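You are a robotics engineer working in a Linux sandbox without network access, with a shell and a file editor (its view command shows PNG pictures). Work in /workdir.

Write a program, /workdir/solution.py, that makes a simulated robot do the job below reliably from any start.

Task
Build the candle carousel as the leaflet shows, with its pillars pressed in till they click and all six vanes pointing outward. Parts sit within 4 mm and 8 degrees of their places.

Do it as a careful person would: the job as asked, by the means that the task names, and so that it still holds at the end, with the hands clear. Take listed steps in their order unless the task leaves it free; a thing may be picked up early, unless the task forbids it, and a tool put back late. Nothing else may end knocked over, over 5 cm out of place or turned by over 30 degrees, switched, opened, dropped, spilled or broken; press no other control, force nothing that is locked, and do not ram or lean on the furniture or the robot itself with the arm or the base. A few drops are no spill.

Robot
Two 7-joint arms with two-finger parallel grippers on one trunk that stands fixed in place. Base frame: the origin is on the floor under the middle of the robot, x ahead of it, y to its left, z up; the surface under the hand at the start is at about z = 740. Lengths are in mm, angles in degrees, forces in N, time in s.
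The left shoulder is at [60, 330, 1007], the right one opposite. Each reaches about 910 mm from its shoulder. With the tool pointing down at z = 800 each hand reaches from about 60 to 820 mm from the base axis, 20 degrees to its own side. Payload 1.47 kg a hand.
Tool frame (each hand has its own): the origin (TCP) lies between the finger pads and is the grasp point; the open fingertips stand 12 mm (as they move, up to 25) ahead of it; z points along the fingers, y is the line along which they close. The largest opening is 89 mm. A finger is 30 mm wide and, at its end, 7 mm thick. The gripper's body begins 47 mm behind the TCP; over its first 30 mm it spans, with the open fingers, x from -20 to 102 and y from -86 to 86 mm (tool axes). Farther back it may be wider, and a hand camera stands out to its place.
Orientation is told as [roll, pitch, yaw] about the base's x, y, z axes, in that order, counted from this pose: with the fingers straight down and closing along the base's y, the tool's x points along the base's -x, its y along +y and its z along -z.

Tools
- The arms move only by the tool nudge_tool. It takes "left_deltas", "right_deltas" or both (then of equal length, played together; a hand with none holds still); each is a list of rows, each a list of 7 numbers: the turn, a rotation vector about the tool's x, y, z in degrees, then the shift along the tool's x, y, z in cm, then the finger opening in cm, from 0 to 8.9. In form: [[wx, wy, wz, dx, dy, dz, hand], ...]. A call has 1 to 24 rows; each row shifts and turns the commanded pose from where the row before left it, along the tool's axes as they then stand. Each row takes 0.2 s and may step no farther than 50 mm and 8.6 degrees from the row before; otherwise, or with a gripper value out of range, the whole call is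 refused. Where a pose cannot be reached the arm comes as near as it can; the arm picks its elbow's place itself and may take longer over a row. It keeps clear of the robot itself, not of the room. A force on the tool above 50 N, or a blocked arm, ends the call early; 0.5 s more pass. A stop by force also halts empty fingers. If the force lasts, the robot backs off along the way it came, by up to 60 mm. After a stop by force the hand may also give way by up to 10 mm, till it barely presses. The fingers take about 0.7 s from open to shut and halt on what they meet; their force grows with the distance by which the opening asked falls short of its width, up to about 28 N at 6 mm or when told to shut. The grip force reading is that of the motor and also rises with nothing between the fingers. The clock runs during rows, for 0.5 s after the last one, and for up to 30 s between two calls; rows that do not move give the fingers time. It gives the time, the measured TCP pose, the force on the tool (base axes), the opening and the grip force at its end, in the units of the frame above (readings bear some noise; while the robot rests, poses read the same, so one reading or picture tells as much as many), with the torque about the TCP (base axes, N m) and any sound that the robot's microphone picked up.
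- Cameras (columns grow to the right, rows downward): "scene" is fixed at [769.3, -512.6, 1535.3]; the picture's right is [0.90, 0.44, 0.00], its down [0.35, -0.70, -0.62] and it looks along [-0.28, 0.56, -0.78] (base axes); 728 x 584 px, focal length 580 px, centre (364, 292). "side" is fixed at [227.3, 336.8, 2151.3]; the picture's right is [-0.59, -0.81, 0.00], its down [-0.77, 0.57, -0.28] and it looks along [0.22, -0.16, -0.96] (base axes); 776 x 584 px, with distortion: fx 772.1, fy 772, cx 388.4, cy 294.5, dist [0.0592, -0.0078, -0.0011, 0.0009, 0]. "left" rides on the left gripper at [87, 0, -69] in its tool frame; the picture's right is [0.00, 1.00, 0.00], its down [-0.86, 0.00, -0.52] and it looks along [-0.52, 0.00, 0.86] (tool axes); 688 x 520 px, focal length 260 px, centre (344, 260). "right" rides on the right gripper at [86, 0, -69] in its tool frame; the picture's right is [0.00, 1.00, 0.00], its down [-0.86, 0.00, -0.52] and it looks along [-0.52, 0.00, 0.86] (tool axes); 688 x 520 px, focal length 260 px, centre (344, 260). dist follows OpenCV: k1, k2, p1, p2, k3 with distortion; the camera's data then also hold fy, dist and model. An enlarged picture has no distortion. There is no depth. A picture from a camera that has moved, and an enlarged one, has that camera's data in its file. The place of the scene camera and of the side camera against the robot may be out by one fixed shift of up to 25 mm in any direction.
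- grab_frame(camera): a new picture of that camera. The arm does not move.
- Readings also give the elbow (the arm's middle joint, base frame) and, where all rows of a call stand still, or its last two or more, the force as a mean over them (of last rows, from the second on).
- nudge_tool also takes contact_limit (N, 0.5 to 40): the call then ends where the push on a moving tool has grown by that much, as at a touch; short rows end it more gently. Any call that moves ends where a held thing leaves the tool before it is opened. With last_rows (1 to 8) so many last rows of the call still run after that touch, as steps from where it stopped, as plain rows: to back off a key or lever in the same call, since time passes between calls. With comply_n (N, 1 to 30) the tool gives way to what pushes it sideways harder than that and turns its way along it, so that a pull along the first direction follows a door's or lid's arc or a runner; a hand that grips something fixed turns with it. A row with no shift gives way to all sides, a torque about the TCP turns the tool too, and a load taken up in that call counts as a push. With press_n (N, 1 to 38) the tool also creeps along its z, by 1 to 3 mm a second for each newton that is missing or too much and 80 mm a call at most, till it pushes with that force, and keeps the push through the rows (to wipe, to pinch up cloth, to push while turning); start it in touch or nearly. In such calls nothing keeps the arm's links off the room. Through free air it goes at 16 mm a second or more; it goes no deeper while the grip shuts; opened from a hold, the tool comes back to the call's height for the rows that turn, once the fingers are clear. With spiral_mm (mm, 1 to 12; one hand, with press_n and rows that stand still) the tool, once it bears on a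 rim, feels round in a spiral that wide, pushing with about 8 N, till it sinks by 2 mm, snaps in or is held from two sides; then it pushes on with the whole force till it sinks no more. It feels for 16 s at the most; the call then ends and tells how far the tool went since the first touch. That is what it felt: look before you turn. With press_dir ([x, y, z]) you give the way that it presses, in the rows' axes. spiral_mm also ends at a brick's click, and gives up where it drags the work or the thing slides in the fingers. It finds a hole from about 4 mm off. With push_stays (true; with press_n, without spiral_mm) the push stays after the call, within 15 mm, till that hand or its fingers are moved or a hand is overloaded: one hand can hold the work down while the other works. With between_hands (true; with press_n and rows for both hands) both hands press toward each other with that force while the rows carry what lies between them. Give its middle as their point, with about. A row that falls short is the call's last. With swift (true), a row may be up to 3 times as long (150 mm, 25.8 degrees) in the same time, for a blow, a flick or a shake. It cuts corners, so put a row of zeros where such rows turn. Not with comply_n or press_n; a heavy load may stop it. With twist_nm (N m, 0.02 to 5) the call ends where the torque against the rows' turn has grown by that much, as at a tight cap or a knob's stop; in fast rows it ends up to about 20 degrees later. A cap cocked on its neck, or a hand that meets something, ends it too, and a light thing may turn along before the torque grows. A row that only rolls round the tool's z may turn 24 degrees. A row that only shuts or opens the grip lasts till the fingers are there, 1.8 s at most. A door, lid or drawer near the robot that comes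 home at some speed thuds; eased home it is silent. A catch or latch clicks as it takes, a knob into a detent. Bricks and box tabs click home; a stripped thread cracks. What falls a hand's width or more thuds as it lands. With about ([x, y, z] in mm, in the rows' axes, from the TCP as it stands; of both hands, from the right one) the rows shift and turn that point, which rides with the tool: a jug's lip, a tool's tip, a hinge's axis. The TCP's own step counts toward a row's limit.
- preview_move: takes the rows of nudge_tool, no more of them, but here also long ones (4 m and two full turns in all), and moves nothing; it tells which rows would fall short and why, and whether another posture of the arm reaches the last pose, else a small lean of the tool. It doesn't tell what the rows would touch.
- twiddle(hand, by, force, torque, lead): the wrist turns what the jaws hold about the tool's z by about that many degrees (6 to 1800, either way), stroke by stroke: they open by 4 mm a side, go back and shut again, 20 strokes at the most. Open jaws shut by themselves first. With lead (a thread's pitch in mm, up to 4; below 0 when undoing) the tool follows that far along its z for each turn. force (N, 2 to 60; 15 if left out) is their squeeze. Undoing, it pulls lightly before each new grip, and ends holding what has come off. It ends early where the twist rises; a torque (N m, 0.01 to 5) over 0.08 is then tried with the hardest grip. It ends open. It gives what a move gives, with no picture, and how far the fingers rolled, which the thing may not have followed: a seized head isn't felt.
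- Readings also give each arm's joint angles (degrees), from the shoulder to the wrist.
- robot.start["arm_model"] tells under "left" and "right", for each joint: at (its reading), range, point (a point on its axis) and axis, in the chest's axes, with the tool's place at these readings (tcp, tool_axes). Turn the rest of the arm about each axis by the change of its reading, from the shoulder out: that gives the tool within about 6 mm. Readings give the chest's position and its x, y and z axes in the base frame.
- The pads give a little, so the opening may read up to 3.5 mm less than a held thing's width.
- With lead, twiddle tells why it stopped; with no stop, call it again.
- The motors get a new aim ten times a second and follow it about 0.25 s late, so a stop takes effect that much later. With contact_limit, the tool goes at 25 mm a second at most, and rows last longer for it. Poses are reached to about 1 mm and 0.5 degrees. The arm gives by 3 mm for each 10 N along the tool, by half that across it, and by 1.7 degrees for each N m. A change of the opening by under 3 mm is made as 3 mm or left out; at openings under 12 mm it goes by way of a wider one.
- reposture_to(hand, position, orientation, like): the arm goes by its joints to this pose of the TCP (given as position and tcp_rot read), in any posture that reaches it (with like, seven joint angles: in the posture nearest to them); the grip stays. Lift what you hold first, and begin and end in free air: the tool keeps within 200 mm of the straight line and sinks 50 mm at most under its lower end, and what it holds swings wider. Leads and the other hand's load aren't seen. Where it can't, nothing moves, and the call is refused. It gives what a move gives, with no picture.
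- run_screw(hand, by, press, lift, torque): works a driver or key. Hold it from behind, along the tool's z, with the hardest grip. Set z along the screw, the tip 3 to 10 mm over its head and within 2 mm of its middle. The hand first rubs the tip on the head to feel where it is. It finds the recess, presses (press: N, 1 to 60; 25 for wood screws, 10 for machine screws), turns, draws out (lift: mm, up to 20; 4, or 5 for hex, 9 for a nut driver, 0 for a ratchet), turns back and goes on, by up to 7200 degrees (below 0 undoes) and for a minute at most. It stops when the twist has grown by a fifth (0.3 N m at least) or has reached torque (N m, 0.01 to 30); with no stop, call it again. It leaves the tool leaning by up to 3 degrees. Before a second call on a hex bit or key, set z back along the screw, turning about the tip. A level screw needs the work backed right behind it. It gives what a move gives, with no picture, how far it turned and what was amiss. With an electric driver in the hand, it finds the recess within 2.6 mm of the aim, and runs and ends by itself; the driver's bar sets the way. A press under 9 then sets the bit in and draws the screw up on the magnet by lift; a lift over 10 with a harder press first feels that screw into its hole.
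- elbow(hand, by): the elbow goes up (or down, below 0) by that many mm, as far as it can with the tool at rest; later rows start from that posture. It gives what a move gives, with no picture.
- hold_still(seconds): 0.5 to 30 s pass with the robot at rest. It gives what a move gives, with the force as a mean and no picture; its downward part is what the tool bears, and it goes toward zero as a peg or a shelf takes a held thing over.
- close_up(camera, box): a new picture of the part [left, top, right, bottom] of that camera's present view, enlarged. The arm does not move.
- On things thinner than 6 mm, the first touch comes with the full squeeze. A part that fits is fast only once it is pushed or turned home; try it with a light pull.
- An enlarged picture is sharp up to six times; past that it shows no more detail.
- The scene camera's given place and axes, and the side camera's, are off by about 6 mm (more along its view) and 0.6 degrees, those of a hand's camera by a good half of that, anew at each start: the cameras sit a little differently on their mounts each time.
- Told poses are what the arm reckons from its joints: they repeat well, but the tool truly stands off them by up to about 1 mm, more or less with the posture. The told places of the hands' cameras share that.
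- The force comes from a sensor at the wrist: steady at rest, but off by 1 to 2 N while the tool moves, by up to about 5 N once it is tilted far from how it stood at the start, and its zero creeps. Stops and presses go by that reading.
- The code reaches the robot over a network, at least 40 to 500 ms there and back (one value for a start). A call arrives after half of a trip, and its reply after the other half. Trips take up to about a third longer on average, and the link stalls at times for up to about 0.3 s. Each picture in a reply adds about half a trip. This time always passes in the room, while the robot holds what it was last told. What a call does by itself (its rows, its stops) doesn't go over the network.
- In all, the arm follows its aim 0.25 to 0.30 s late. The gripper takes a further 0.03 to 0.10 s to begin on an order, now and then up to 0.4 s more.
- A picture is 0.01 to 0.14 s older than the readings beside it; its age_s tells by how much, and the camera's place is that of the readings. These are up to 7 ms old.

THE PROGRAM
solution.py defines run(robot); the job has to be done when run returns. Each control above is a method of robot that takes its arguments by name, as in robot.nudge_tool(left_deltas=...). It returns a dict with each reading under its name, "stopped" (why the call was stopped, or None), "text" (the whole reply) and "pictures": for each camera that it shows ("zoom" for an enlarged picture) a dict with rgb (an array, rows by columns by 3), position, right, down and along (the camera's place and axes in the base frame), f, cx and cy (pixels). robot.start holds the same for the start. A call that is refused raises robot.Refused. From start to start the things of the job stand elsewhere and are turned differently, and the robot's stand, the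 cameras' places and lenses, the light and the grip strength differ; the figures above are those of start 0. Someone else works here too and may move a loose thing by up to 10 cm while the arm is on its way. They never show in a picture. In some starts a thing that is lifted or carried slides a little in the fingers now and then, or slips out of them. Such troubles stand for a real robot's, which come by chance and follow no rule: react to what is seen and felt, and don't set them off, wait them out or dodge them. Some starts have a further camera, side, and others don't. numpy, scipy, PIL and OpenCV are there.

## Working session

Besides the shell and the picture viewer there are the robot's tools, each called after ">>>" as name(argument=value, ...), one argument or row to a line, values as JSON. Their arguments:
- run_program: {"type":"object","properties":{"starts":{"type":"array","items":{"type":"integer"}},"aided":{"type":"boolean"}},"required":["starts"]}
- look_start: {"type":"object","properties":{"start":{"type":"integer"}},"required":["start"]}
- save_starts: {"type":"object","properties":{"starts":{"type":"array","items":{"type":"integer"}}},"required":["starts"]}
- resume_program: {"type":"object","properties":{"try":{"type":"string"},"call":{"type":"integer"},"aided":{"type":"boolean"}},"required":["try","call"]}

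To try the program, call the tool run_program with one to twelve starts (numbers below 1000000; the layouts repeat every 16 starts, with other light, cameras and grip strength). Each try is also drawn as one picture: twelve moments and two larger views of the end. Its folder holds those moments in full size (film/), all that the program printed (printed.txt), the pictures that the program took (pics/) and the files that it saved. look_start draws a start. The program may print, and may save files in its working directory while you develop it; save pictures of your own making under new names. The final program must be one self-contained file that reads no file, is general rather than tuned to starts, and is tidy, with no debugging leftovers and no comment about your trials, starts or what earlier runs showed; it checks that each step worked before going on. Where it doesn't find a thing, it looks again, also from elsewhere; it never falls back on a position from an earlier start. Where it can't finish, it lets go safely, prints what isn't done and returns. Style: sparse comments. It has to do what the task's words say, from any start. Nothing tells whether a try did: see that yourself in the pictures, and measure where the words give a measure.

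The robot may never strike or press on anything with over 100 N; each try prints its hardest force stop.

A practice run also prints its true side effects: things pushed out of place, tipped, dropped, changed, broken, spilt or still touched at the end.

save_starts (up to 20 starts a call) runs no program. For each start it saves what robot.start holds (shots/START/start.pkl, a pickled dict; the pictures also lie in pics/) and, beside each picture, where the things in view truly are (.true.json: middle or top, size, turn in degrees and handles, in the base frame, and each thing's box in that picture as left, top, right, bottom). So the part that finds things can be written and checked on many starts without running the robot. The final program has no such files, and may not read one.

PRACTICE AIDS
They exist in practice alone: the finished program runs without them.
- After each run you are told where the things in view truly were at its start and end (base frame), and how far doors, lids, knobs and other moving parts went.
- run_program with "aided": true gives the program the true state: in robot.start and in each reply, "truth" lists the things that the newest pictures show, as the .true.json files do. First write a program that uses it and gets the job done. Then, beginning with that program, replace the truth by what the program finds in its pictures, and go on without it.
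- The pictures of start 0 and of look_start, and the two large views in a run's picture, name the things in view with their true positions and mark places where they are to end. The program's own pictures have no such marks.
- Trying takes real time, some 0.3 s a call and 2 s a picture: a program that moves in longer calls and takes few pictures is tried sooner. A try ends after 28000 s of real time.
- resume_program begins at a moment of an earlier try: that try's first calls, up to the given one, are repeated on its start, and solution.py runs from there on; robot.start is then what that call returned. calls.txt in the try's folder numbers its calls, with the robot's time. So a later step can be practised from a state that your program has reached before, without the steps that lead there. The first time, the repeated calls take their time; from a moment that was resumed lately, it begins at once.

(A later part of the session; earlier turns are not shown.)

```bash
cd /workdir && cat src/80_grasps*
```

```text
# ---------------------------------------------------------------- choosing grasps

Grasp = namedtuple("Grasp", "arm tool width cost")
Route = namedtuple("Route", "cost first second meeting seat", defaults=[None] * 4)
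Slide = namedtuple("Slide", "cost arm tool opening shift")
NO_ROUTE = Route(np.inf)
HOVER = 45.0
APPROACH = np.array([0.0, 10, 22, 34, HOVER])


def opening_for(width, letting_go=False):
    return np.maximum(width + (4.5 if letting_go else 9.0), 14.0)


def cheapest(routes):
    return min([NO_ROUTE, *routes], key=lambda route: route.cost)


def round_pinch(width, low, high, anchors, cost=0.0):
    return np.eye(4), width, np.outer(np.linspace(low, high, 12), Z), np.outer(anchors, Z), cost


class Grasps:
    """Tool poses in a shape's frame, a row for each kind and a column for each turn about its axis.

    A pinch is a frame whose y axis the fingers close along, the width there, the points that the pads can touch,
    the points to aim at and an extra cost. In its seat, the shape may be turned by any multiple of `period` columns.
    """

    def __init__(self, shape, *pinches, period=1):
        self.shape, self.period = shape, period
        found = [self.pinched(*pinch) for pinch in pinches]
        tools, self.widths, self.costs = map(np.concatenate, zip(*found))
        self.pinch = np.repeat(np.arange(len(found)), [len(entry[0]) for entry in found])
        _, self.typical, self.attitude = np.unique(tools[:, :3, :3].round(2) + 0, axis=0, return_index=True, return_inverse=True)
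        self.tools = upright(np.zeros(3), np.arange(0, 360, 360 if shape is VANE else 15)) @ tools[:, None]

    def pinched(self, frame, width, patch, anchors, extra):
        shape, end = self.shape, tip(width)
        slants, flips = [*range(0, 360, 15), -7, 7], (0, 180) if shape is VANE else [0]
        sides = (-11, -7, -3, 0, 3, 7, 11) if width == 12 or shape is TOADSTOOL else (-8, 0, 8)
        anchor, slant, flip, depth, side = grid(range(len(anchors)), slants, flips, (2.5, 5, 8, 12, 18), sides).T
        tools = frame @ pose(turn(Y, slant) @ DOWN @ turn(Z, flip), anchors[anchor.astype(int)]) @ pose(p=np.c_[side, 0 * side, depth - end])
        on_pad = apply(inv(tools) @ frame, patch)
        inner = np.minimum(15.5 - np.abs(on_pad[..., 0]), 20 - np.abs(on_pad[..., 2] - end + 20))
        shares = (inner > 0) / ((inner > 0).sum(1, keepdims=True) + 1e-9)
        centre = np.einsum("nk,nkj->nj", shares, on_pad)
        spread = np.sqrt(np.sum(shares * np.sum((on_pad - centre[:, None]) ** 2, 2), 1))
        cost = extra + 5 * np.exp(-inner.max(1) / 4) + 3 * np.exp(-spread / 1.6) + (centre[:, 0] / 12) ** 2
        cost += (norm(apply(inv(tools), shape.middle) - centre, axis=1) / 70) ** 2
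        keep = np.flatnonzero((inner.max(1) > 3) & (spread > 0.9))
        wide = opening_for(width)
        tests = [(width + 1.6, 0, shape.sparse, 0.3), (width + 1.6, 0, shape.cloud[::2], 0.3)]
        for opening, back, points, least in tests + [(wide, back, shape.sparse, 2) for back in APPROACH[1:]]:
            gaps = box_distance(gripper_boxes(opening), apply(inv(backed(tools[keep], back)), points))
            keep = keep[gaps.min(1) > least]
        gaps = shape.distance(apply(backed(tools[keep], tip(wide) - end), gripper_points(wide)), 3.0)
        keep = keep[gaps.min(1) > 1.5]
        keep = keep[cost[keep] < cost[keep].min() + 4]
        return tools[keep], np.full(len(keep), width), cost[keep]


@cache
def grasps_of(shape):
    post_points = grid((-5, -2.5, 0, 2.5, 5), [0], np.arange(1.5, 20, 2))
    blade_points = np.array([(x, 0, y * (4 + 0.25 * x)) for x in range(12, 67, 4) for y in (-0.9, -0.45, 0, 0.45, 0.9)])
    across = BLADE @ upright(np.zeros(3), 90.0)
    pinches = {
        TURNTABLE: [round_pinch(5.0, 70, 144, (85, 110, 130)), round_pinch(14.0, 14, 60, (35, 50), 1)],
        TOADSTOOL: [round_pinch(24.0, 23.8, 29.3, [26]), round_pinch(15.0, 0, 5, [2], 1.5)],
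        PILLAR: [round_pinch(16.0, 92, 105, [98]), round_pinch(14.4, 34, 56, [45], 0.7), round_pinch(16.0, 0, 14, [7], 1)],
        PLATE: [round_pinch(24.0, 8, 22, [13, 15])],
        CANDLE: [round_pinch(13.8, 1, 67, (10, 30, 45, 58))],
        HUB: [round_pinch(18.0, 12, 29, (18, 22))],
        VANE: [(np.eye(4), 12.0, post_points, np.outer((9, 14), Z), 0),
               (across, 12.0, apply(inv(across), post_points[:, (1, 0, 2)]), np.outer((9.7, 7.7), Z), 0.5),
               (BLADE @ pose(turn(X, 90.0)), 2.0, blade_points, np.array([(32, 0, 0), (48, 0, 0), (58, 0, 0), (52, 0, 8), (52, 0, -8)]), 1.5)],
    }[shape]
    return Grasps(shape, *pinches, period=6 if shape is PLATE else 1)


def slant_of_view(tools, point):
    return between(point - apply(tools, EYE), -Z)


def strain_of(arm, tools, point, easy_lean=35.0, least=6.0):
    """How awkward tool poses are to reach and to look from; inf where they are out of the question."""
    lean, cost = between(tools[:, :3, 2], -Z), np.full(len(tools), np.inf)
    slant, ok = slant_of_view(tools, point), lean < 2.1 * easy_lean
    if ok.any():
        cost[ok] = arm.kin.best(tools[ok], least)[0]
    for trouble in arm.troubles:
        distance, angle = apart(tools, trouble)
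        cost += 6 * np.exp(-(distance / 70) ** 2 - (angle / 35) ** 2)
    return cost + (lean / easy_lean) ** 2 + (np.maximum(slant - 1.6 * easy_lean, 0) / 13) ** 2 + (np.maximum(25 - slant, 0) / 20) ** 2


def tightness(gap):
    return np.where(gap > 0.3, 8 * np.exp(-np.abs(gap) / 2.6), np.inf)


def crowding_of(arm, tools, opening, things, rise, point):
    """The cost of what stands near the gripper as it comes in and rises with the part, or hides the point."""
    cost, ok = np.zeros(len(tools)), np.arange(len(tools))
    for way, slack in ((tools, 0), (backed(tools, 14), 0), (shifted(tools, rise / 2 * Z), 0), (backed(tools, 32), 1),
                       (backed(tools, HOVER), 3), (shifted(tools, rise * Z), 2)):
        cost[ok] = np.maximum(cost[ok], tightness(arm.world.gaps(way[ok], opening, things, 12.0) - slack))
        ok = ok[np.isfinite(cost[ok])]
        if not len(ok):
            return cost
    way = np.concatenate([tools[ok], backed(tools[ok], HOVER), shifted(tools[ok], rise * Z)])
    gap = arm.link_gaps(way, things, arm.other.home)
    cost[ok] += (np.where(gap > 12, 2 * np.exp(-np.abs(gap) / 20), np.inf) + 0.15 * arm.kin.best(way)[0]).reshape(3, -1).sum(0)
    eyes, shares = apply(tools[ok], EYE)[:, None] + rise * Z, np.linspace(0.05, 0.8, 24)
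    sight = arm.world.distance(eyes + (point + rise / 2 * Z - eyes) * shares[:, None], things, 12.0) / shares
    cost[ok] += 3 * ramp(sight.min(1), 14, 2)
    return cost


class Costs:
    """What each grasp costs an arm to take a part where it is, or to leave it at a seat.

    The costs are estimates from the fingertips alone, till they are settled.
    """

    def __init__(self, arm, part, seat=None, rise=25.0):
        self.arm, self.rise, self.grasps = arm, rise, grasps_of(part.shape)
        at, grasps = part.pose if seat is None else seat, self.grasps
        self.things = [t for t in arm.world.standing(part) if norm(t.middle - at[:3, 3]) < t.shape.radius + 700]
        self.tools, self.openings = at @ grasps.tools, opening_for(grasps.widths, seat is not None)
        typical = self.tools[grasps.typical]
        self.middle = apply(at, part.shape.middle)
        strains = strain_of(arm, typical.reshape(-1, 4, 4), self.middle, least=-15)
        self.values = 0.8 + strains.reshape(typical.shape[:2])[grasps.attitude]
        near = [t for t in self.things if norm(t.middle - self.middle) < t.shape.radius + part.shape.radius + 30]
        for opening in np.unique(self.openings):
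            ok = np.isfinite(self.values) & (self.openings == opening)[:, None]
            tips = grid((-15.4, 15.4), (-opening / 2 - 7, -opening / 2, opening / 2, opening / 2 + 7), [tip(opening)])
            self.values[ok] += tightness(arm.world.distance(apply(self.tools[ok], tips), near, 12.0).min(1, initial=12))
        self.known = np.isinf(self.values)

    def settle(self, rows, columns):
        rows, columns = np.unique(np.array([rows, columns], int), axis=1)
        for opening in np.unique(self.openings[rows]):
            new = ~self.known[rows, columns] & (self.openings[rows] == opening)
            at = rows[new], columns[new]
            if new.any():
                crowding = crowding_of(self.arm, self.tools[at], opening, self.things, self.rise, self.middle)
                self.values[at] = strain_of(self.arm, self.tools[at], self.middle) + crowding
                self.known[at] = True

    def twins(self):
        """For each grasp, the column of the cheapest one that seats the part in the same way."""
        rows, period = len(self.values), self.grasps.period
        best = self.values.reshape(rows, -1, period).argmin(1) * period + np.arange(period)
        return np.tile(best, self.values.shape[1] // period)

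    def usable(self, most, rounds=4):
        """For each pinch, a spread of grasps that are known to be free."""
        grasps, rng, found = self.grasps, np.random.default_rng(0), []
        for pinch in np.unique(grasps.pinch):
            rows = np.flatnonzero(grasps.pinch == pinch)
            for _ in range(rounds):
                columns = self.values[rows].argmin(1)
                total = grasps.costs[rows] + self.values[rows, columns] + 4 * rng.random(len(rows))
                some = np.argsort(np.where(self.known[rows, columns], np.inf, total))[:2 * most]
                self.settle(rows[some], columns[some])
            values = np.where(self.known, self.values, np.inf)[rows]
            total, attitude = grasps.costs[rows] + values.min(1), grasps.attitude[rows]
            crowd = ((attitude[:, None] == attitude) & (total[:, None] > total)).sum(1)
            found += [Grasp(self.arm, grasps.tools[rows[i], values[i].argmin()], grasps.widths[rows[i]], total[i])
                      for i in np.argsort(total + 0.7 * crowd)[:most] if np.isfinite(total[i])]
        return found


def direct(pick, place, limit):
    """The cheapest grasp with which one hand both takes the part and seats it."""
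    grasps = pick.grasps
    for rounds in range(100):
        twins = place.twins()
        total = grasps.costs[:, None] + pick.values + np.take_along_axis(place.values, twins, 1)
        doubt = 0.04 * rounds * (~pick.known + 1.0 * ~np.take_along_axis(place.known, twins, 1))
        rows, columns = np.unravel_index(np.argsort(total + doubt, axis=None)[:60], total.shape)
        i, k = rows[0], columns[0]
        if total[i, k] >= limit:
            break
        if pick.known[i, k] and place.known[i, twins[i, k]]:
            return Route(total[i, k], Grasp(pick.arm, grasps.tools[i, k], grasps.widths[i], total[i, k]))
        pick.settle(rows, columns)
        free = np.isfinite(pick.values[rows, columns])
        place.settle(rows[free], twins[rows, columns][free])
    return NO_ROUTE


def hands_gap(mine, my_opening, theirs, their_opening, dense=False):
    return box_distance(gripper_boxes(my_opening), apply(inv(mine) @ theirs, gripper_points(their_opening, dense))).min(-1)


def clear_of_each_other(one, two):
    """The least gap between two grippers on one part, as each opens and draws back."""
    gaps = []
    for a, b in ((one, two), (two, one)):
        way = backed(a.tool, APPROACH)
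        for opening, tools in ((opening_for(a.width), way), (a.width, way[:1])):
            gaps += [*hands_gap(tools, opening, b.tool, b.width, True), *hands_gap(b.tool, b.width, tools, opening, True)]
    return min(gaps)


def meeting(shape, giver, taker, world):
    """The cost of the best pose in the air for passing the part, and that pose."""
    turns = pose(Rotation.random(1500, random_state=0).as_matrix())
    turns = turns @ pose(p=-shape.middle)
    gives, takes = (turns @ grasp.tool for grasp in (giver, taker))
    lean = sum((between(t[:, :3, 2], -Z) / 50) ** 2 - 2 * t[:, 1, 2] * -np.sign(g.arm.home[1, 3]) for t, g in ((gives, giver), (takes, taker)))
    turns = turns[np.argsort(lean)[:70]]
    spots = grid(max(world.low[0] + 110, 400) + np.array([0, 90]), (-150, 0, 150), world.table + np.array([130, 210, 290]))
    risk = (spots[:, 2] - world.table) / 120 + 2 * (norm((spots - world.all(BASE)[0].middle)[:, :2], axis=1) < 150)
    poses, things = shifted(turns[None], spots[:, None]).reshape(-1, 4, 4), world.standing()
    cost = np.repeat(risk, len(turns)) + sum(strain_of(g.arm, poses @ g.tool, apply(poses, shape.middle), 55.0) for g in (giver, taker))
    for i in np.argsort(cost)[:min(60, np.isfinite(cost).sum())]:
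        ways = [backed(poses[i] @ g.tool, np.array([0.0, 110])) for g in (giver, taker)]
        if all(np.isfinite(g.arm.kin.best(way)[0]).all() and world.gaps(way, 35.0, things).min() > 20
               and g.arm.link_gaps(way, things, other[0], True).min() > 5 for g, way, other in zip((giver, taker), ways, ways[::-1])):
            return cost[i], poses[i]
    return np.inf, None


def handover(givers, place, world):
    """The cheapest way for the other hand to take the part over and seat it."""
    grasps, best = place.grasps, NO_ROUTE
    turns = upright(np.zeros(3), np.arange(0, grasps.tools.shape[1], max(grasps.period, 3)) * 15.0)
    takers = [grasp._replace(tool=twist @ grasp.tool) for grasp in place.usable(30) for twist in turns]
    pairs = []
    for giver in givers:
        for width in np.unique(grasps.widths):
            some = [t for t in takers if t.width == width and t.tool[:3, 2] @ giver.tool[:3, 2] < 0.05]
            if some:
                tools = np.array([t.tool for t in some])
                gaps = np.minimum(hands_gap(giver.tool, giver.width, tools, opening_for(width)), hands_gap(tools, opening_for(width), giver.tool, giver.width))
                pairs += [(giver.cost + t.cost + (between(t.tool[:3, 2], giver.tool[:3, 2]) / 75) ** 2 + 9 * np.exp(-gap / 4), giver, t)
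                          for t, gap in zip(some, gaps) if gap > 4]
    tried = []
    for _, giver, taker in sorted(pairs, key=lambda pair: pair[0])[:300]:
        relation = inv(giver.tool) @ taker.tool
        if len(tried) < (4 if best.first else 14) and all(apart(relation, other)[1] > 25 for other in tried):
            gap = clear_of_each_other(giver, taker)
            if gap > 3:
                tried.append(relation)
                cost, at = meeting(grasps.shape, giver, taker, world)
                total = 5 + giver.cost + taker.cost + 0.5 * cost + 9 * np.exp(-gap / 4)
                best = cheapest([best, Route(total, giver, taker, at)])
    return best


def seating(arm, parent, seats):
    """The cheapest of the seats for the part as it is held, turned about its axis as its shape allows."""
    shape = arm.held.shape
    twists = upright(np.zeros(3), np.arange(0, 360, {VANE: 360, PLATE: 90}.get(shape, 7.5)))
    options = (np.array(seats)[:, None] @ twists).reshape(-1, 4, 4)
    tools, middles = parent.pose @ options @ inv(arm.hold), apply(parent.pose @ options, shape.middle)
    cost, opening = strain_of(arm, tools, middles), opening_for(arm.grasp.width, True)
    for some in np.split(np.arange(len(tools)), len(seats)):
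        ok = some[np.isfinite(cost[some])]
        if len(ok):
            cost[ok] += crowding_of(arm, tools[ok], opening, arm.world.standing(), STEP_OF[shape].depth + 14, middles[ok[0]])
    return Route(cost.min(), seat=options[cost.argmin()])


def pressing(arms, part, top):
    """The arm and the tool pose that best put shut fingertips on the top of a part."""
    tools = tool_pose([[*top, *polar(lean, a)[:2], yaw] for lean in (0, 8, 15) for a in range(0, 360, 45 if lean else 360) for yaw in range(0, 360, 20)])
    tools, options = backed(tools, tip(0)), []
    for arm in arms:
        distance, angle = apart(tools, arm.tool)
        cost = strain_of(arm, tools, top) + (between(tools[:, :3, 2], -Z) / 9) ** 2 + distance / 200 + angle / 90
        some = np.argsort(cost)[:25]
        cost = cost[some] + crowding_of(arm, tools[some], 2.0, arm.world.standing(part), 25.0, top)
        options.append((cost.min(), arm, tools[some[cost.argmin()]]))
    cost, arm, tool = min(options, key=lambda option: option[0])
    if np.isinf(cost):
        raise Setback("no way to press on the %s" % part.shape.name)
    return arm, tool


def free_spots(arm, radius, count):
    """Level patches of the table or a board within the arm's reach, and how awkward each is."""
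    world = arm.world
    spots = grid(np.arange(world.low[0], 850, 25), np.arange(world.low[1], world.high[1], 25), [0])
    rings = spots[:, None] + polar(radius + 15, np.arange(0, 360, 30.0))
    floor = world.relief()(rings)
    spots[:, 2] = floor.max(1)
    level = (np.ptp(floor, axis=1) < 1) & np.all((rings[..., :2] > world.low + 25) & (rings[..., :2] < world.high), (1, 2))
    over = spots + np.array([10, 60])[:, None, None] * Z
    things = [t for t in world.standing() if t.shape is not BOARD]
    room = np.min([t.shape.distance(apply(inv(t.pose), over), 300.0) for t in things], (0, 1)) - radius
    awkward = 4 * np.exp(-np.abs(room) / 50) + (norm(spots - (450, 0.4 * arm.kin.shoulder[1], world.table), axis=1) / 250) ** 2
    usable = np.flatnonzero(level & (room > 5) & (norm(spots - arm.kin.shoulder, axis=1) < 790))
    best = usable[np.argsort(awkward[usable])[:count]]
    return spots[best], awkward[best]


def ways_to_the_open(arm, part):
    """Level shifts for a part, each in six stages, and a cost that is low for free ways toward a free patch."""
    points = apply(part.pose, part.shape.sparse) + 4 * Z
    ways = polar(60, np.arange(0, 360, 15.0))[:, None] * np.linspace(0, 1, 6)[:, None]
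    spots, awkward = free_spots(arm, part.shape.radius, 300)
    uphill, left = np.maximum(spots[:, 2] - points[:, 2].min(), 0), norm(part.middle + ways[:, -1:] - spots, axis=2)
    gaps = arm.world.distance(points + ways[:, :, None], arm.world.standing(part)).min(2)
    costs = (awkward + uphill + left / 12).min(1, initial=99) + 3 * (gaps[:, 0] - gaps.min(1))
    best = np.argsort(costs)[:14]
    return ways[best], costs[best]


def sliding(arm, part, opening, count=3000):
    """The best way to slide a part that has no proper grasp: open fingers pinch it anyhow, shut ones push it."""
    world, rng, points = arm.world, arm.rng, apply(part.pose, part.shape.sparse)
    ways, cost = (np.resize(values, (count, *values.shape[1:])) for values in ways_to_the_open(arm, part))
    aims = rng.choice(points, count) + rng.normal((0, 0, -5), 4, (count, 3))
    tools = backed(pose(rng.choice(Camera.ATTITUDES, count), aims), tip(0))
    x, y, z = np.moveaxis(apply(inv(tools), points), 2, 0)
    bite = np.max(np.minimum(15 - np.abs(x), tip(0) - z) * (np.abs(y) < max(opening / 2, 7)), 1)
    cost += strain_of(arm, tools, part.middle) + np.where(bite > 3, 30 * np.exp(-np.abs(bite) / 5), np.inf)
    if not opening:
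        tools = shifted(tools, -ways[:, 2])
        cost += 5 + (np.cross(aims - part.middle, unit(ways[:, -1]))[:, 2] / 18) ** 2
    cost[world.gaps(tools, opening, world.standing()) < 1.5] = np.inf
    some = np.argsort(cost)[:100]
    passed = shifted(tools[some, None], ways[some]).reshape(-1, 4, 4)
    cost = cost[some] + crowding_of(arm, tools[some], opening, world.standing(), 0.0, part.middle)
    cost += crowding_of(arm, passed, opening, world.standing(part), 0.0, part.middle).reshape(len(some), -1).max(1)
    best = some[cost.argmin()]
    return Slide(cost.min(), arm, tools[best], opening, ways[best, -1])


def resting_place(arm):
    """A pose for the held part: best lying on a free patch with its top toward the shoulder, else where it was."""
    part, shape = arm.held, arm.held.shape
    twists = upright(np.zeros(3), np.arange(0, 360, 360 if shape is VANE else 5))
    rests = (np.array(shape.lying)[:, None] @ twists).reshape(-1, 4, 4)
    as_held = pose(part.pose[:3, :3])
    as_held = shifted(as_held, -apply(as_held, shape.corners)[:, 2].min() * Z)
    rests = np.r_[rests[np.argsort(between((rests @ inv(arm.hold))[:, :3, 2], -Z))[:3]], [as_held]]
    rests = shifted(rests, -apply(rests, shape.middle) * (1, 1, 0))
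    spots, awkward = free_spots(arm, shape.radius, 20)
    spot, yaw, rest = grid(range(len(spots)), range(0, 360, 20), range(len(rests))).astype(int).T
    back = part.origin @ upright(np.zeros(3), np.arange(0, 360, 360 / (shape.order or 18)))
    poses = np.r_[upright(spots[spot], yaw) @ rests[rest], back]
    tools, middles = poses @ inv(arm.hold), apply(poses, shape.middle)
    cost = np.r_[awkward[spot] + 8 * (rest == len(rests) - 1), np.full(len(back), 16.0)] + strain_of(arm, tools, middles)
    cost += 2 * (1 - np.sum(poses[:, :3, 2] * unit(arm.kin.shoulder - middles), 1))
    opening, things = opening_for(arm.grasp.width, True), arm.world.standing()
    for i in np.r_[np.argsort(cost)[:150], np.arange(len(spot), len(poses))]:
        if np.isfinite(cost[i]) and crowding_of(arm, tools[i, None], opening, things, 35.0, middles[i])[0] < 12:
            return poses[i]
    raise Setback("no place to set the %s down" % shape.name)
```

```bash
cd /workdir && cat src/90_job*
```

```text
# ---------------------------------------------------------------- putting a part in

class Aim:
    """Guesses of how far a held part truly is from where it seems to be, weeded out by where it lands."""
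    COUNT = 3000

    def __init__(self, sight, rng):
        self.rng, self.weights = rng, np.ones(self.COUNT)
        self.errors = rng.normal(size=(self.COUNT, 3)) * 0.8 + rng.normal(size=(self.COUNT, 1)) * sight
        self.errors *= rng.choice((1, 1, 2.2), (self.COUNT, 1))

    def missed(self, offset, sunk):
        off = norm((self.errors + offset)[:, :2], axis=1)
        expected = self.errors[:, 2] + 1.2 * np.maximum(2.8 - off, 0)
        self.weights *= (0.05 + ramp(off, 0.7, 1.6)) * (0.02 + np.exp(-0.5 * ((sunk - expected) / 0.7) ** 2))
        self.errors += self.rng.normal(size=self.errors.shape) * 0.15

    def best(self):
        offsets = grid(*[np.arange(-5, 5.1, 0.5)] * 2, [0])
        chances = [np.exp(-0.5 * np.sum((offset + self.errors)[:, :2] ** 2, 1)) @ self.weights for offset in offsets]
        return offsets[np.argmax(chances)]


class Insertion:
    """Puts the part that a hand holds into a seat, by sight and then by feel."""

    def __init__(self, arm, eyes, parent, seat):
        self.arm, self.eyes, self.parent, self.seat = arm, eyes, parent, seat
        self.part, self.shape, self.depth = arm.held, arm.held.shape, STEP_OF[arm.held.shape].depth
        self.sight = unit(apply(self.tool_at(0), EYE) - (parent.pose @ seat)[:3, 3])

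    def tool_at(self, height, offset=np.zeros(3)):
        at = self.parent.pose @ self.seat @ pose(p=height * Z)
        if self.shape is HUB or self.shape is PLATE and height > self.depth / 2:
            spindle = apply(self.arm.world.all(TURNTABLE)[0].pose, TURNTABLE.top)
            offset = offset + (spindle - at[:3, 3]) * (1, 1, 0)
        return shifted(at @ inv(self.arm.hold), offset)

    def height(self):
        return (inv(self.parent.pose @ self.seat) @ self.part.pose)[2, 3]

    def rise_to(self, height):
        self.arm.glide(shifted(self.arm.tool, (height - self.height()) * Z), step=4)

    def look(self, from_the_side=False):
        arm, eyes = self.arm, self.eyes
        under = arm.world.family(self.parent) if self.parent.shape is BASE else [self.parent]
        pictures = [eyes.snap(arm, self.part, *under)]
        seat = self.parent.pose @ self.seat
        eyes.expect_carousel(arm, pictures)
        if max(apart(seat, self.parent.pose @ self.seat)) > 10:
            raise Setback("the seat of the %s has moved" % self.shape.name)
        as_expected = eyes.follow_held(arm, pictures, most=2.5)
        side = eyes.side_view(arm, pictures) if from_the_side or not as_expected else []
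        if not (eyes.follow_held(arm, pictures + side) if side else as_expected):
            raise Setback("the %s was not made out in the hand" % self.shape.name)

    def approach(self):
        """Comes in high, as the part may have slid down in the fingers; a wide part stops where it hides nothing."""
        arm, peek = self.arm, {PLATE: 65, HUB: 45}.get(self.shape, 0)
        hovers = np.array([self.tool_at(self.depth + 14 + 24 * share, -unit(self.sight * (1, 1, 0)) * peek * share) for share in (1, 0.6, 0.3, 0)])
        gaps = arm.margins(hovers)
        fine = np.isfinite(arm.kin.best(hovers, 15)[0]) & (gaps >= min(gaps[-1] - 1, 6))
        arm.travel(hovers[fine.argmax() if fine.any() else -1])
        end_on = between(self.sight, Z) < 24 and not peek
        self.look(end_on)
        arm.glide(self.tool_at(self.depth + 14), step=5, contact_limit=5.0)
        if not peek and not end_on:
            self.look()

    def peck(self, attempts, slack):
        """Lowers the part gently, a little aside each time that it lands on the rim; says whether it went in."""
        arm, aim, offset = self.arm, Aim(self.sight, self.arm.rng), np.zeros(3)
        above, rim = self.depth, 12.0 if self.shape is PLATE else self.depth
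        for _ in range(attempts):
            arm.glide(self.tool_at(above + 4, offset), step=4, contact_limit=5.0)
            arm.settle()
            way = [self.tool_at(h, offset) for h in (above + 2.5, above - 4, min(above - 4, rim + 3), -5)]
            arm.glide(*way, step=(1.5, 1, 2.5, 1), contact_limit=3.0)
            above = rim if self.height() < rim + 8 else self.depth
            landed = self.part.pose[:3, 3] - (self.tool_at(self.depth) @ arm.hold)[:3, 3], above - self.height()
            debug("down", _, True, self.height(), arm.force, offset, landed[0])
            if slack / 2 < self.height() < above - 1:
                arm.glide(shifted(arm.tool, -(self.height() + 5) * Z), step=0.7, contact_limit=9.0)
                debug("on", self.height(), arm.force)
            if self.height() < slack:
                return True
            aim.missed(*landed)
            offset = aim.best()
            self.rise_to(max(above, self.height()) + 4)
        self.rise_to(self.depth + 14)
        return False

    def run(self):
        slack = STEP_OF[self.shape].slack
        self.approach()
        if not self.peck(3, slack):
            self.look(from_the_side=True)
            if not self.peck(5, slack + 1.2):
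                raise Setback("the %s did not go in" % self.shape.name)


# ---------------------------------------------------------------- the job

class Job:
    def __init__(self, robot):
        self.world = World()
        self.arms = [Arm(robot, side, self.world) for side in ("left", "right")]
        self.arms[0].other, self.arms[1].other = self.arms[::-1]
        self.eyes = Eyes(self.arms, self.world)
        self.reviews, self.last_seen, self.setbacks = dict(REVIEWS), None, 0
        # The last two come of reckoning with pictures or choices that turn out to be empty.
        self.mishaps = Setback, robot.Refused, ValueError, IndexError

    def free_seats(self, step):
        taken = [t.seat[:3, 3] for t in self.world.all(step.shape) if t.parent]
        return [seat for seat in step.seats if all(norm(seat[:3, 3] - at) > 15 for at in taken)]

    def loose(self, shape):
        return [t for t in self.world.all(shape) if not t.parent]

    def plan(self, step):
        """The most awkward part goes first, while there is most room; easy parts take the awkward seats."""
        parent, seats, parts = self.world.all(step.parent)[0], self.free_seats(step), self.loose(step.shape)
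        picks = {part: [Costs(arm, part) for arm in self.arms] for part in parts}
        places = [[Costs(arm, parts[0], parent.pose @ seat, step.depth + 14) for arm in self.arms] for seat in seats]
        strains = [min(20, *(costs.values.min() for costs in pair)) for pair in places]
        routes = {}
        for part in parts:
            best = NO_ROUTE
            for seat, pair, strain in zip(seats, places, strains):
                for pick, place in zip(picks[part], pair):
                    route = direct(pick, place, min(best.cost + 0.5 * strain, 25))
                    best = cheapest([best, route._replace(cost=route.cost - 0.5 * strain, seat=seat)])
            routes[part] = best
        for part in sorted(parts, key=lambda t: -routes[t].cost):
            if any(routes[t].cost < routes[part].cost and norm(t.middle - part.middle) < 55 for t in parts):
                continue
            for i in np.argsort(strains)[:3]:
                for pick, place in zip(picks[part], places[i][::-1]) if routes[part].cost > 13 else ():
                    passed = handover(pick.usable(30), place, self.world)
                    routes[part] = cheapest([routes[part], passed._replace(seat=seats[i])])
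                if routes[part].cost < 20:
                    break
            # Failing all else, the part is picked up anyhow and set down where there is room.
            if routes[part].cost > 25:
                anyhow = [Route(25 + grasp.cost, grasp) for pick in picks[part] for grasp in pick.usable(10)]
                routes[part] = cheapest([routes[part], *anyhow])
            if routes[part].first:
                return part, routes[part]
        part = parts[self.setbacks % len(parts)]
        if self.setbacks > 1:
            self.slide(part)
        raise Missing(part, "no way to grasp a %s as it seemed to lie" % step.shape.name)

    def slide(self, part):
        """Slides a part a little way into the open, if the fingers can get at it."""
        slide = cheapest(sliding(arm, part, opening) for arm in self.arms for opening in (0.0, 22.0, 28.0, 36.0))
        if slide is not NO_ROUTE:
            arm = slide.arm
            debug("slide", slide.cost, arm.side, slide.opening, coordinates(slide.tool).round(), slide.shift)
            arm.other.park()
            arm.opening = slide.opening
            arm.travel(backed(slide.tool, HOVER))
            arm.glide(backed(slide.tool, 25), slide.tool, step=(4, 1.5), contact_limit=4.0)
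            arm.fingers(0)
            debug("down", arm.force, apart(arm.tool, slide.tool)[0], arm.width)
            arm.glide(shifted(arm.tool, slide.shift + 2 * Z), step=3, contact_limit=7.0)
            debug("slid", arm.force, arm.tool[:3, 3] - slide.tool[:3, 3], arm.width)
            arm.fingers(slide.opening)
            arm.glide(backed(arm.tool, HOVER), step=5)

    def close_on(self, arm, part, grasp):
        """Comes to the part along the fingers and shuts them on it."""
        goal = part.pose @ grasp.tool
        reply = arm.glide(backed(goal, 28), backed(goal, 7), goal, step=(5, 4, 1.2), contact_limit=4.0)
        short = norm(arm.tool[:3, 3] - goal[:3, 3])
        debug("close", bool(reply["stopped"]), short)
        if short > (2.5 if reply["stopped"] else 4):
            arm.glide(backed(arm.tool, HOVER - min(short, 30)), step=10)
            raise Setback("the fingers did not get round the %s" % part.shape.name)
        if reply["stopped"]:
            arm.glide(backed(arm.tool, 1.5))
        opening = arm.opening
        arm.fingers(0)
        debug("width", arm.width, arm.force)
        if not -1.5 < arm.width - grasp.width < 3.5:
            arm.fingers(opening)
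            arm.glide(backed(arm.tool, HOVER), step=10)
            raise Setback("the fingers did not shut well on the %s" % part.shape.name)
        off = inv(goal) @ arm.tool
        arm.hold = inv(grasp.tool @ pose(turn(Y, rotvec(off[:3, :3])[1]), off[:3, 3] * (1, 0, 1)))
        arm.held, arm.grasp, part.hand = part, grasp, arm

    def let_go(self, arm, back=HOVER):
        part, arm.held = arm.held, None
        if part.hand is arm:
            part.hand = None
        arm.fingers(opening_for(arm.grasp.width, True))
        arm.glide(backed(arm.tool, 16), backed(arm.tool, back), step=(4, 20))

    def pick(self, part, grasp):
        arm, world = grasp.arm, self.world
        arm.other.park()
        arm.opening = float(opening_for(grasp.width))
        arm.travel(backed(part.pose @ grasp.tool, HOVER))
        picture = self.eyes.snap(arm, part, border=30)
        before = part.pose #D
        quality = refit([part], [picture], world, (2, 2, 0.5), (1.2, 1.2, 3))
        debug("pick", part.shape.name, quality, part.pose[:3, 3] - before[:3, 3], rotvec(part.pose[:3, :3] @ before[:3, :3].T))
        if quality < 0.5:
            raise Missing(part, "the %s is no longer where it was" % part.shape.name)
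        if part.shape in (PILLAR, CANDLE, VANE) and part.pose[2, 2] < 0.98 and turn_over(part, [picture], world):
            raise Setback("the %s lies the other way round" % part.shape.name)
        for board in world.all(BOARD):
            fit([board], [picture], world, (1, 1, 0.1), (0.01, 0.01, 0.2), 2.0, pose(p=part.middle))
        if world.gaps(backed(part.pose @ grasp.tool, APPROACH), arm.opening, world.standing(part)).min() < -1:
            raise Setback("there is less room at the %s than it seemed" % part.shape.name)
        part.origin = part.pose
        self.close_on(arm, part, grasp)
        clear = max(32, STEP_OF[part.shape].depth + 6)
        arm.glide(shifted(arm.tool, 18 * Z), shifted(arm.tool, clear * Z), step=(4, 10))

    def pass_on(self, route):
        giver, taker = route.first.arm, route.second.arm
        part = giver.held
        giver.travel(route.meeting @ inv(giver.hold))
        own = self.eyes.snap(giver, part, border=25)
        taker.opening = float(opening_for(route.second.width))
        taker.travel(backed(part.pose @ route.second.tool, 110))
        if not self.eyes.follow_held(giver, [own], most=3.0):
            self.eyes.follow_held(giver, [own, self.eyes.snap(taker, part, border=30)])
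        giver.settle()
        taker.glide(backed(part.pose @ route.second.tool, HOVER), step=15)
        try:
            before = part.pose #D
            quality = refit([part], [self.eyes.snap(taker, part)], self.world, 1.5, 2.5)
            debug("take", quality, part.pose[:3, 3] - before[:3, 3], rotvec(part.pose[:3, :3] @ before[:3, :3].T))
            if quality < 0.45:
                raise Setback("the %s was not made out in the other hand" % part.shape.name)
            self.close_on(taker, part, route.second)
        except Setback:
            taker.glide(backed(taker.tool, 70), step=15)
            raise
        self.let_go(giver, 110)
        taker.settle()

    def set_down(self, arm):
        pose_there = resting_place(arm)
        debug("set down", pose_there[:3, 3])
        arm.other.park()
        arm.travel(shifted(pose_there @ inv(arm.hold), 35 * Z))
        self.lower(arm, 35.0)

    def lower(self, arm, height):
        """Lets the held part down till it touches, and lets go."""
        arm.glide(*(shifted(arm.tool, (z - height) * Z) for z in (8, -5)), step=(3, 1), contact_limit=3.0)
        self.let_go(arm)

    def deliver(self, step, planned):
        """Seats the part that a hand holds, by way of the other hand if that is better."""
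        parent, seats = self.world.all(step.parent)[0], self.free_seats(step)
        for passes in range(3):
            arm = next(arm for arm in self.arms if arm.held)
            own = NO_ROUTE if planned is None else seating(arm, parent, [planned])
            if own.cost > 9:
                own = cheapest([seating(arm, parent, seats)])
            debug("seating", arm.side, own.cost)
            if own.cost > 9 and passes < 2:
                held = [Grasp(arm, inv(arm.hold), arm.grasp.width, 0.0)]
                other = NO_ROUTE
                for seat in sorted(seats, key=lambda seat: seat is not planned)[:3]:
                    if other.cost > 14:
                        place = Costs(arm.other, arm.held, parent.pose @ seat, step.depth + 14)
                        other = cheapest([other, handover(held, place, self.world)._replace(seat=seat)])
                debug("handover", other.cost)
                if other.cost < own.cost:
                    self.pass_on(other)
                    planned = other.seat
                    continue
            if own.seat is None:
                self.set_down(arm)
                raise Setback("the %s has to be grasped in another way" % step.shape.name)
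            return self.insert(arm, parent, own.seat)

    def insert(self, arm, parent, seat):
        part, clicks = arm.held, arm.clicks
        arm.other.park()
        Insertion(arm, self.eyes, parent, seat).run()
        part.parent, part.seat, part.clicked = parent, seat, arm.clicks > clicks
        self.let_go(arm)
        self.world.arrange(parent)
        self.eyes.confirm([part], [self.eyes.snap(arm, part, parent)])

    def press(self, pillar):
        """Presses on the top of a pillar with shut fingers till it clicks."""
        top = apply(pillar.pose, PILLAR.top)
        arm, tool = pressing(self.arms, pillar, top)
        arm.other.park()
        arm.opening = 0.0
        arm.travel(shifted(tool, 25 * Z))
        self.eyes.expect_carousel(arm, [self.eyes.snap(arm, *self.world.family(self.eyes.base))])
        tool, clicks = shifted(tool, apply(pillar.pose, PILLAR.top) - top), arm.clicks
        touched = arm.glide(shifted(tool, 9 * Z), shifted(tool, -7 * Z), step=(4, 1), contact_limit=3.0)["stopped"]
        debug("touch", bool(touched), arm.tool[2, 3] - tool[2, 3])
        for push in (22.0, 38.0):
            if touched and arm.clicks == clicks:
                arm.nudge(arm.rows(np.array([arm.tool] * 9)), press_n=push, press_dir=(-arm.tool[2, :3]).tolist())
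                debug("press", push, arm.clicks - clicks, arm.tool[2, 3] - tool[2, 3], arm.force)
        bottomed = touched and arm.force[2] > 33 and arm.tool[2, 3] < tool[2, 3] + 2
        arm.glide(shifted(arm.tool, 35 * Z), step=8)
        # One that stands at its full depth under the hardest push twice over has clicked already.
        pillar.clicked = arm.clicks > clicks or bottomed and self.setbacks > 0
        if not pillar.clicked:
            self.eyes.confirm([pillar], [self.eyes.snap(arm, pillar, self.eyes.base)])
            raise Setback("a pillar did not click")

    def unclicked(self, step):
        return [t for t in self.world.all(PILLAR) if step.shape is PILLAR and t.parent and not t.clicked]

    def pending(self):
        return [step for step in STEPS if self.free_seats(step) or self.unclicked(step) or step.shape in self.reviews]

    def advance(self, step):
        """Does the next thing that the step still needs."""
        world, eyes, holder = self.world, self.eyes, next((arm for arm in self.arms if arm.held), None)
        if not eyes.ready:
            eyes.survey(25.0 * (self.setbacks % 3))
        elif holder and self.setbacks % 4 == 3:
            self.set_down(holder)
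            raise Setback("the %s is to be grasped afresh" % step.shape.name)
        elif holder:
            self.deliver(step, None)
        elif self.free_seats(step):
            if self.last_seen is not None:
                near, self.last_seen = self.last_seen, None
                eyes.hunt(step.shape, near)
            if self.setbacks == 5:
                eyes.survey(25.0)
            if not self.loose(step.shape):
                eyes.hunt(step.shape)
            if not self.loose(step.shape):
                raise Setback("a %s was not found" % step.shape.name)
            part, route = self.plan(step)
            debug("PLAN", step.shape.name, route.first.arm.side, route.cost, route.first.width, coordinates(part.pose @ route.first.tool).round(), bool(route.second))
            self.pick(part, route.first)
            self.deliver(step, route.seat)
        elif self.unclicked(step):
            self.press(self.unclicked(step)[0])
        else:
            eyes.confirm(world.all(*self.reviews[step.shape]), eyes.views(eyes.base.middle + 70 * Z, 330, 130, 3))
            del self.reviews[step.shape]

    def note(self, trouble):
        """Forgets what a setback has shown to be wrong, and steers later tries away from where it came about."""
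        print("Setback:", trouble)
        self.setbacks += 1
        for arm in self.arms:
            arm.troubles.append(arm.tool)
        if isinstance(trouble, Missing):
            self.last_seen = trouble.part.middle
            self.world.things = [t for t in self.world.things if t not in self.world.family(trouble.part)]

    def build(self):
        for _ in range(70):
            if not self.pending() or self.setbacks > 9:
                break
            try:
                self.advance(self.pending()[0])
            except self.mishaps as trouble:
                self.note(trouble)
            else:
                self.setbacks = 0
                for arm in self.arms:
                    arm.troubles = []

    def finish(self):
        """Sets down what is still held, takes the hands clear and says how the job stands."""
        for arm in sorted(self.arms, key=lambda arm: not arm.held):
            for attempt in range(4):
                try:
                    if arm.held and attempt < 2:
                        self.set_down(arm)
                    elif arm.held:
                        self.lower(arm, apply(arm.held.pose, arm.held.shape.corners)[:, 2].min() - self.world.table)
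                    arm.park()
                except self.mishaps as trouble:
                    print("Setback:", trouble)
        for step in self.pending():
            counts = len(self.free_seats(step)), len(self.unclicked(step))
            print("Not done: %s (%d not in place, %d not clicked)" % (step.shape.name, *counts))
        if not self.pending():
            print("The carousel is built.")


def run(robot):
    job = Job(robot)
    try:
        job.build()
    finally:
        job.finish()
```

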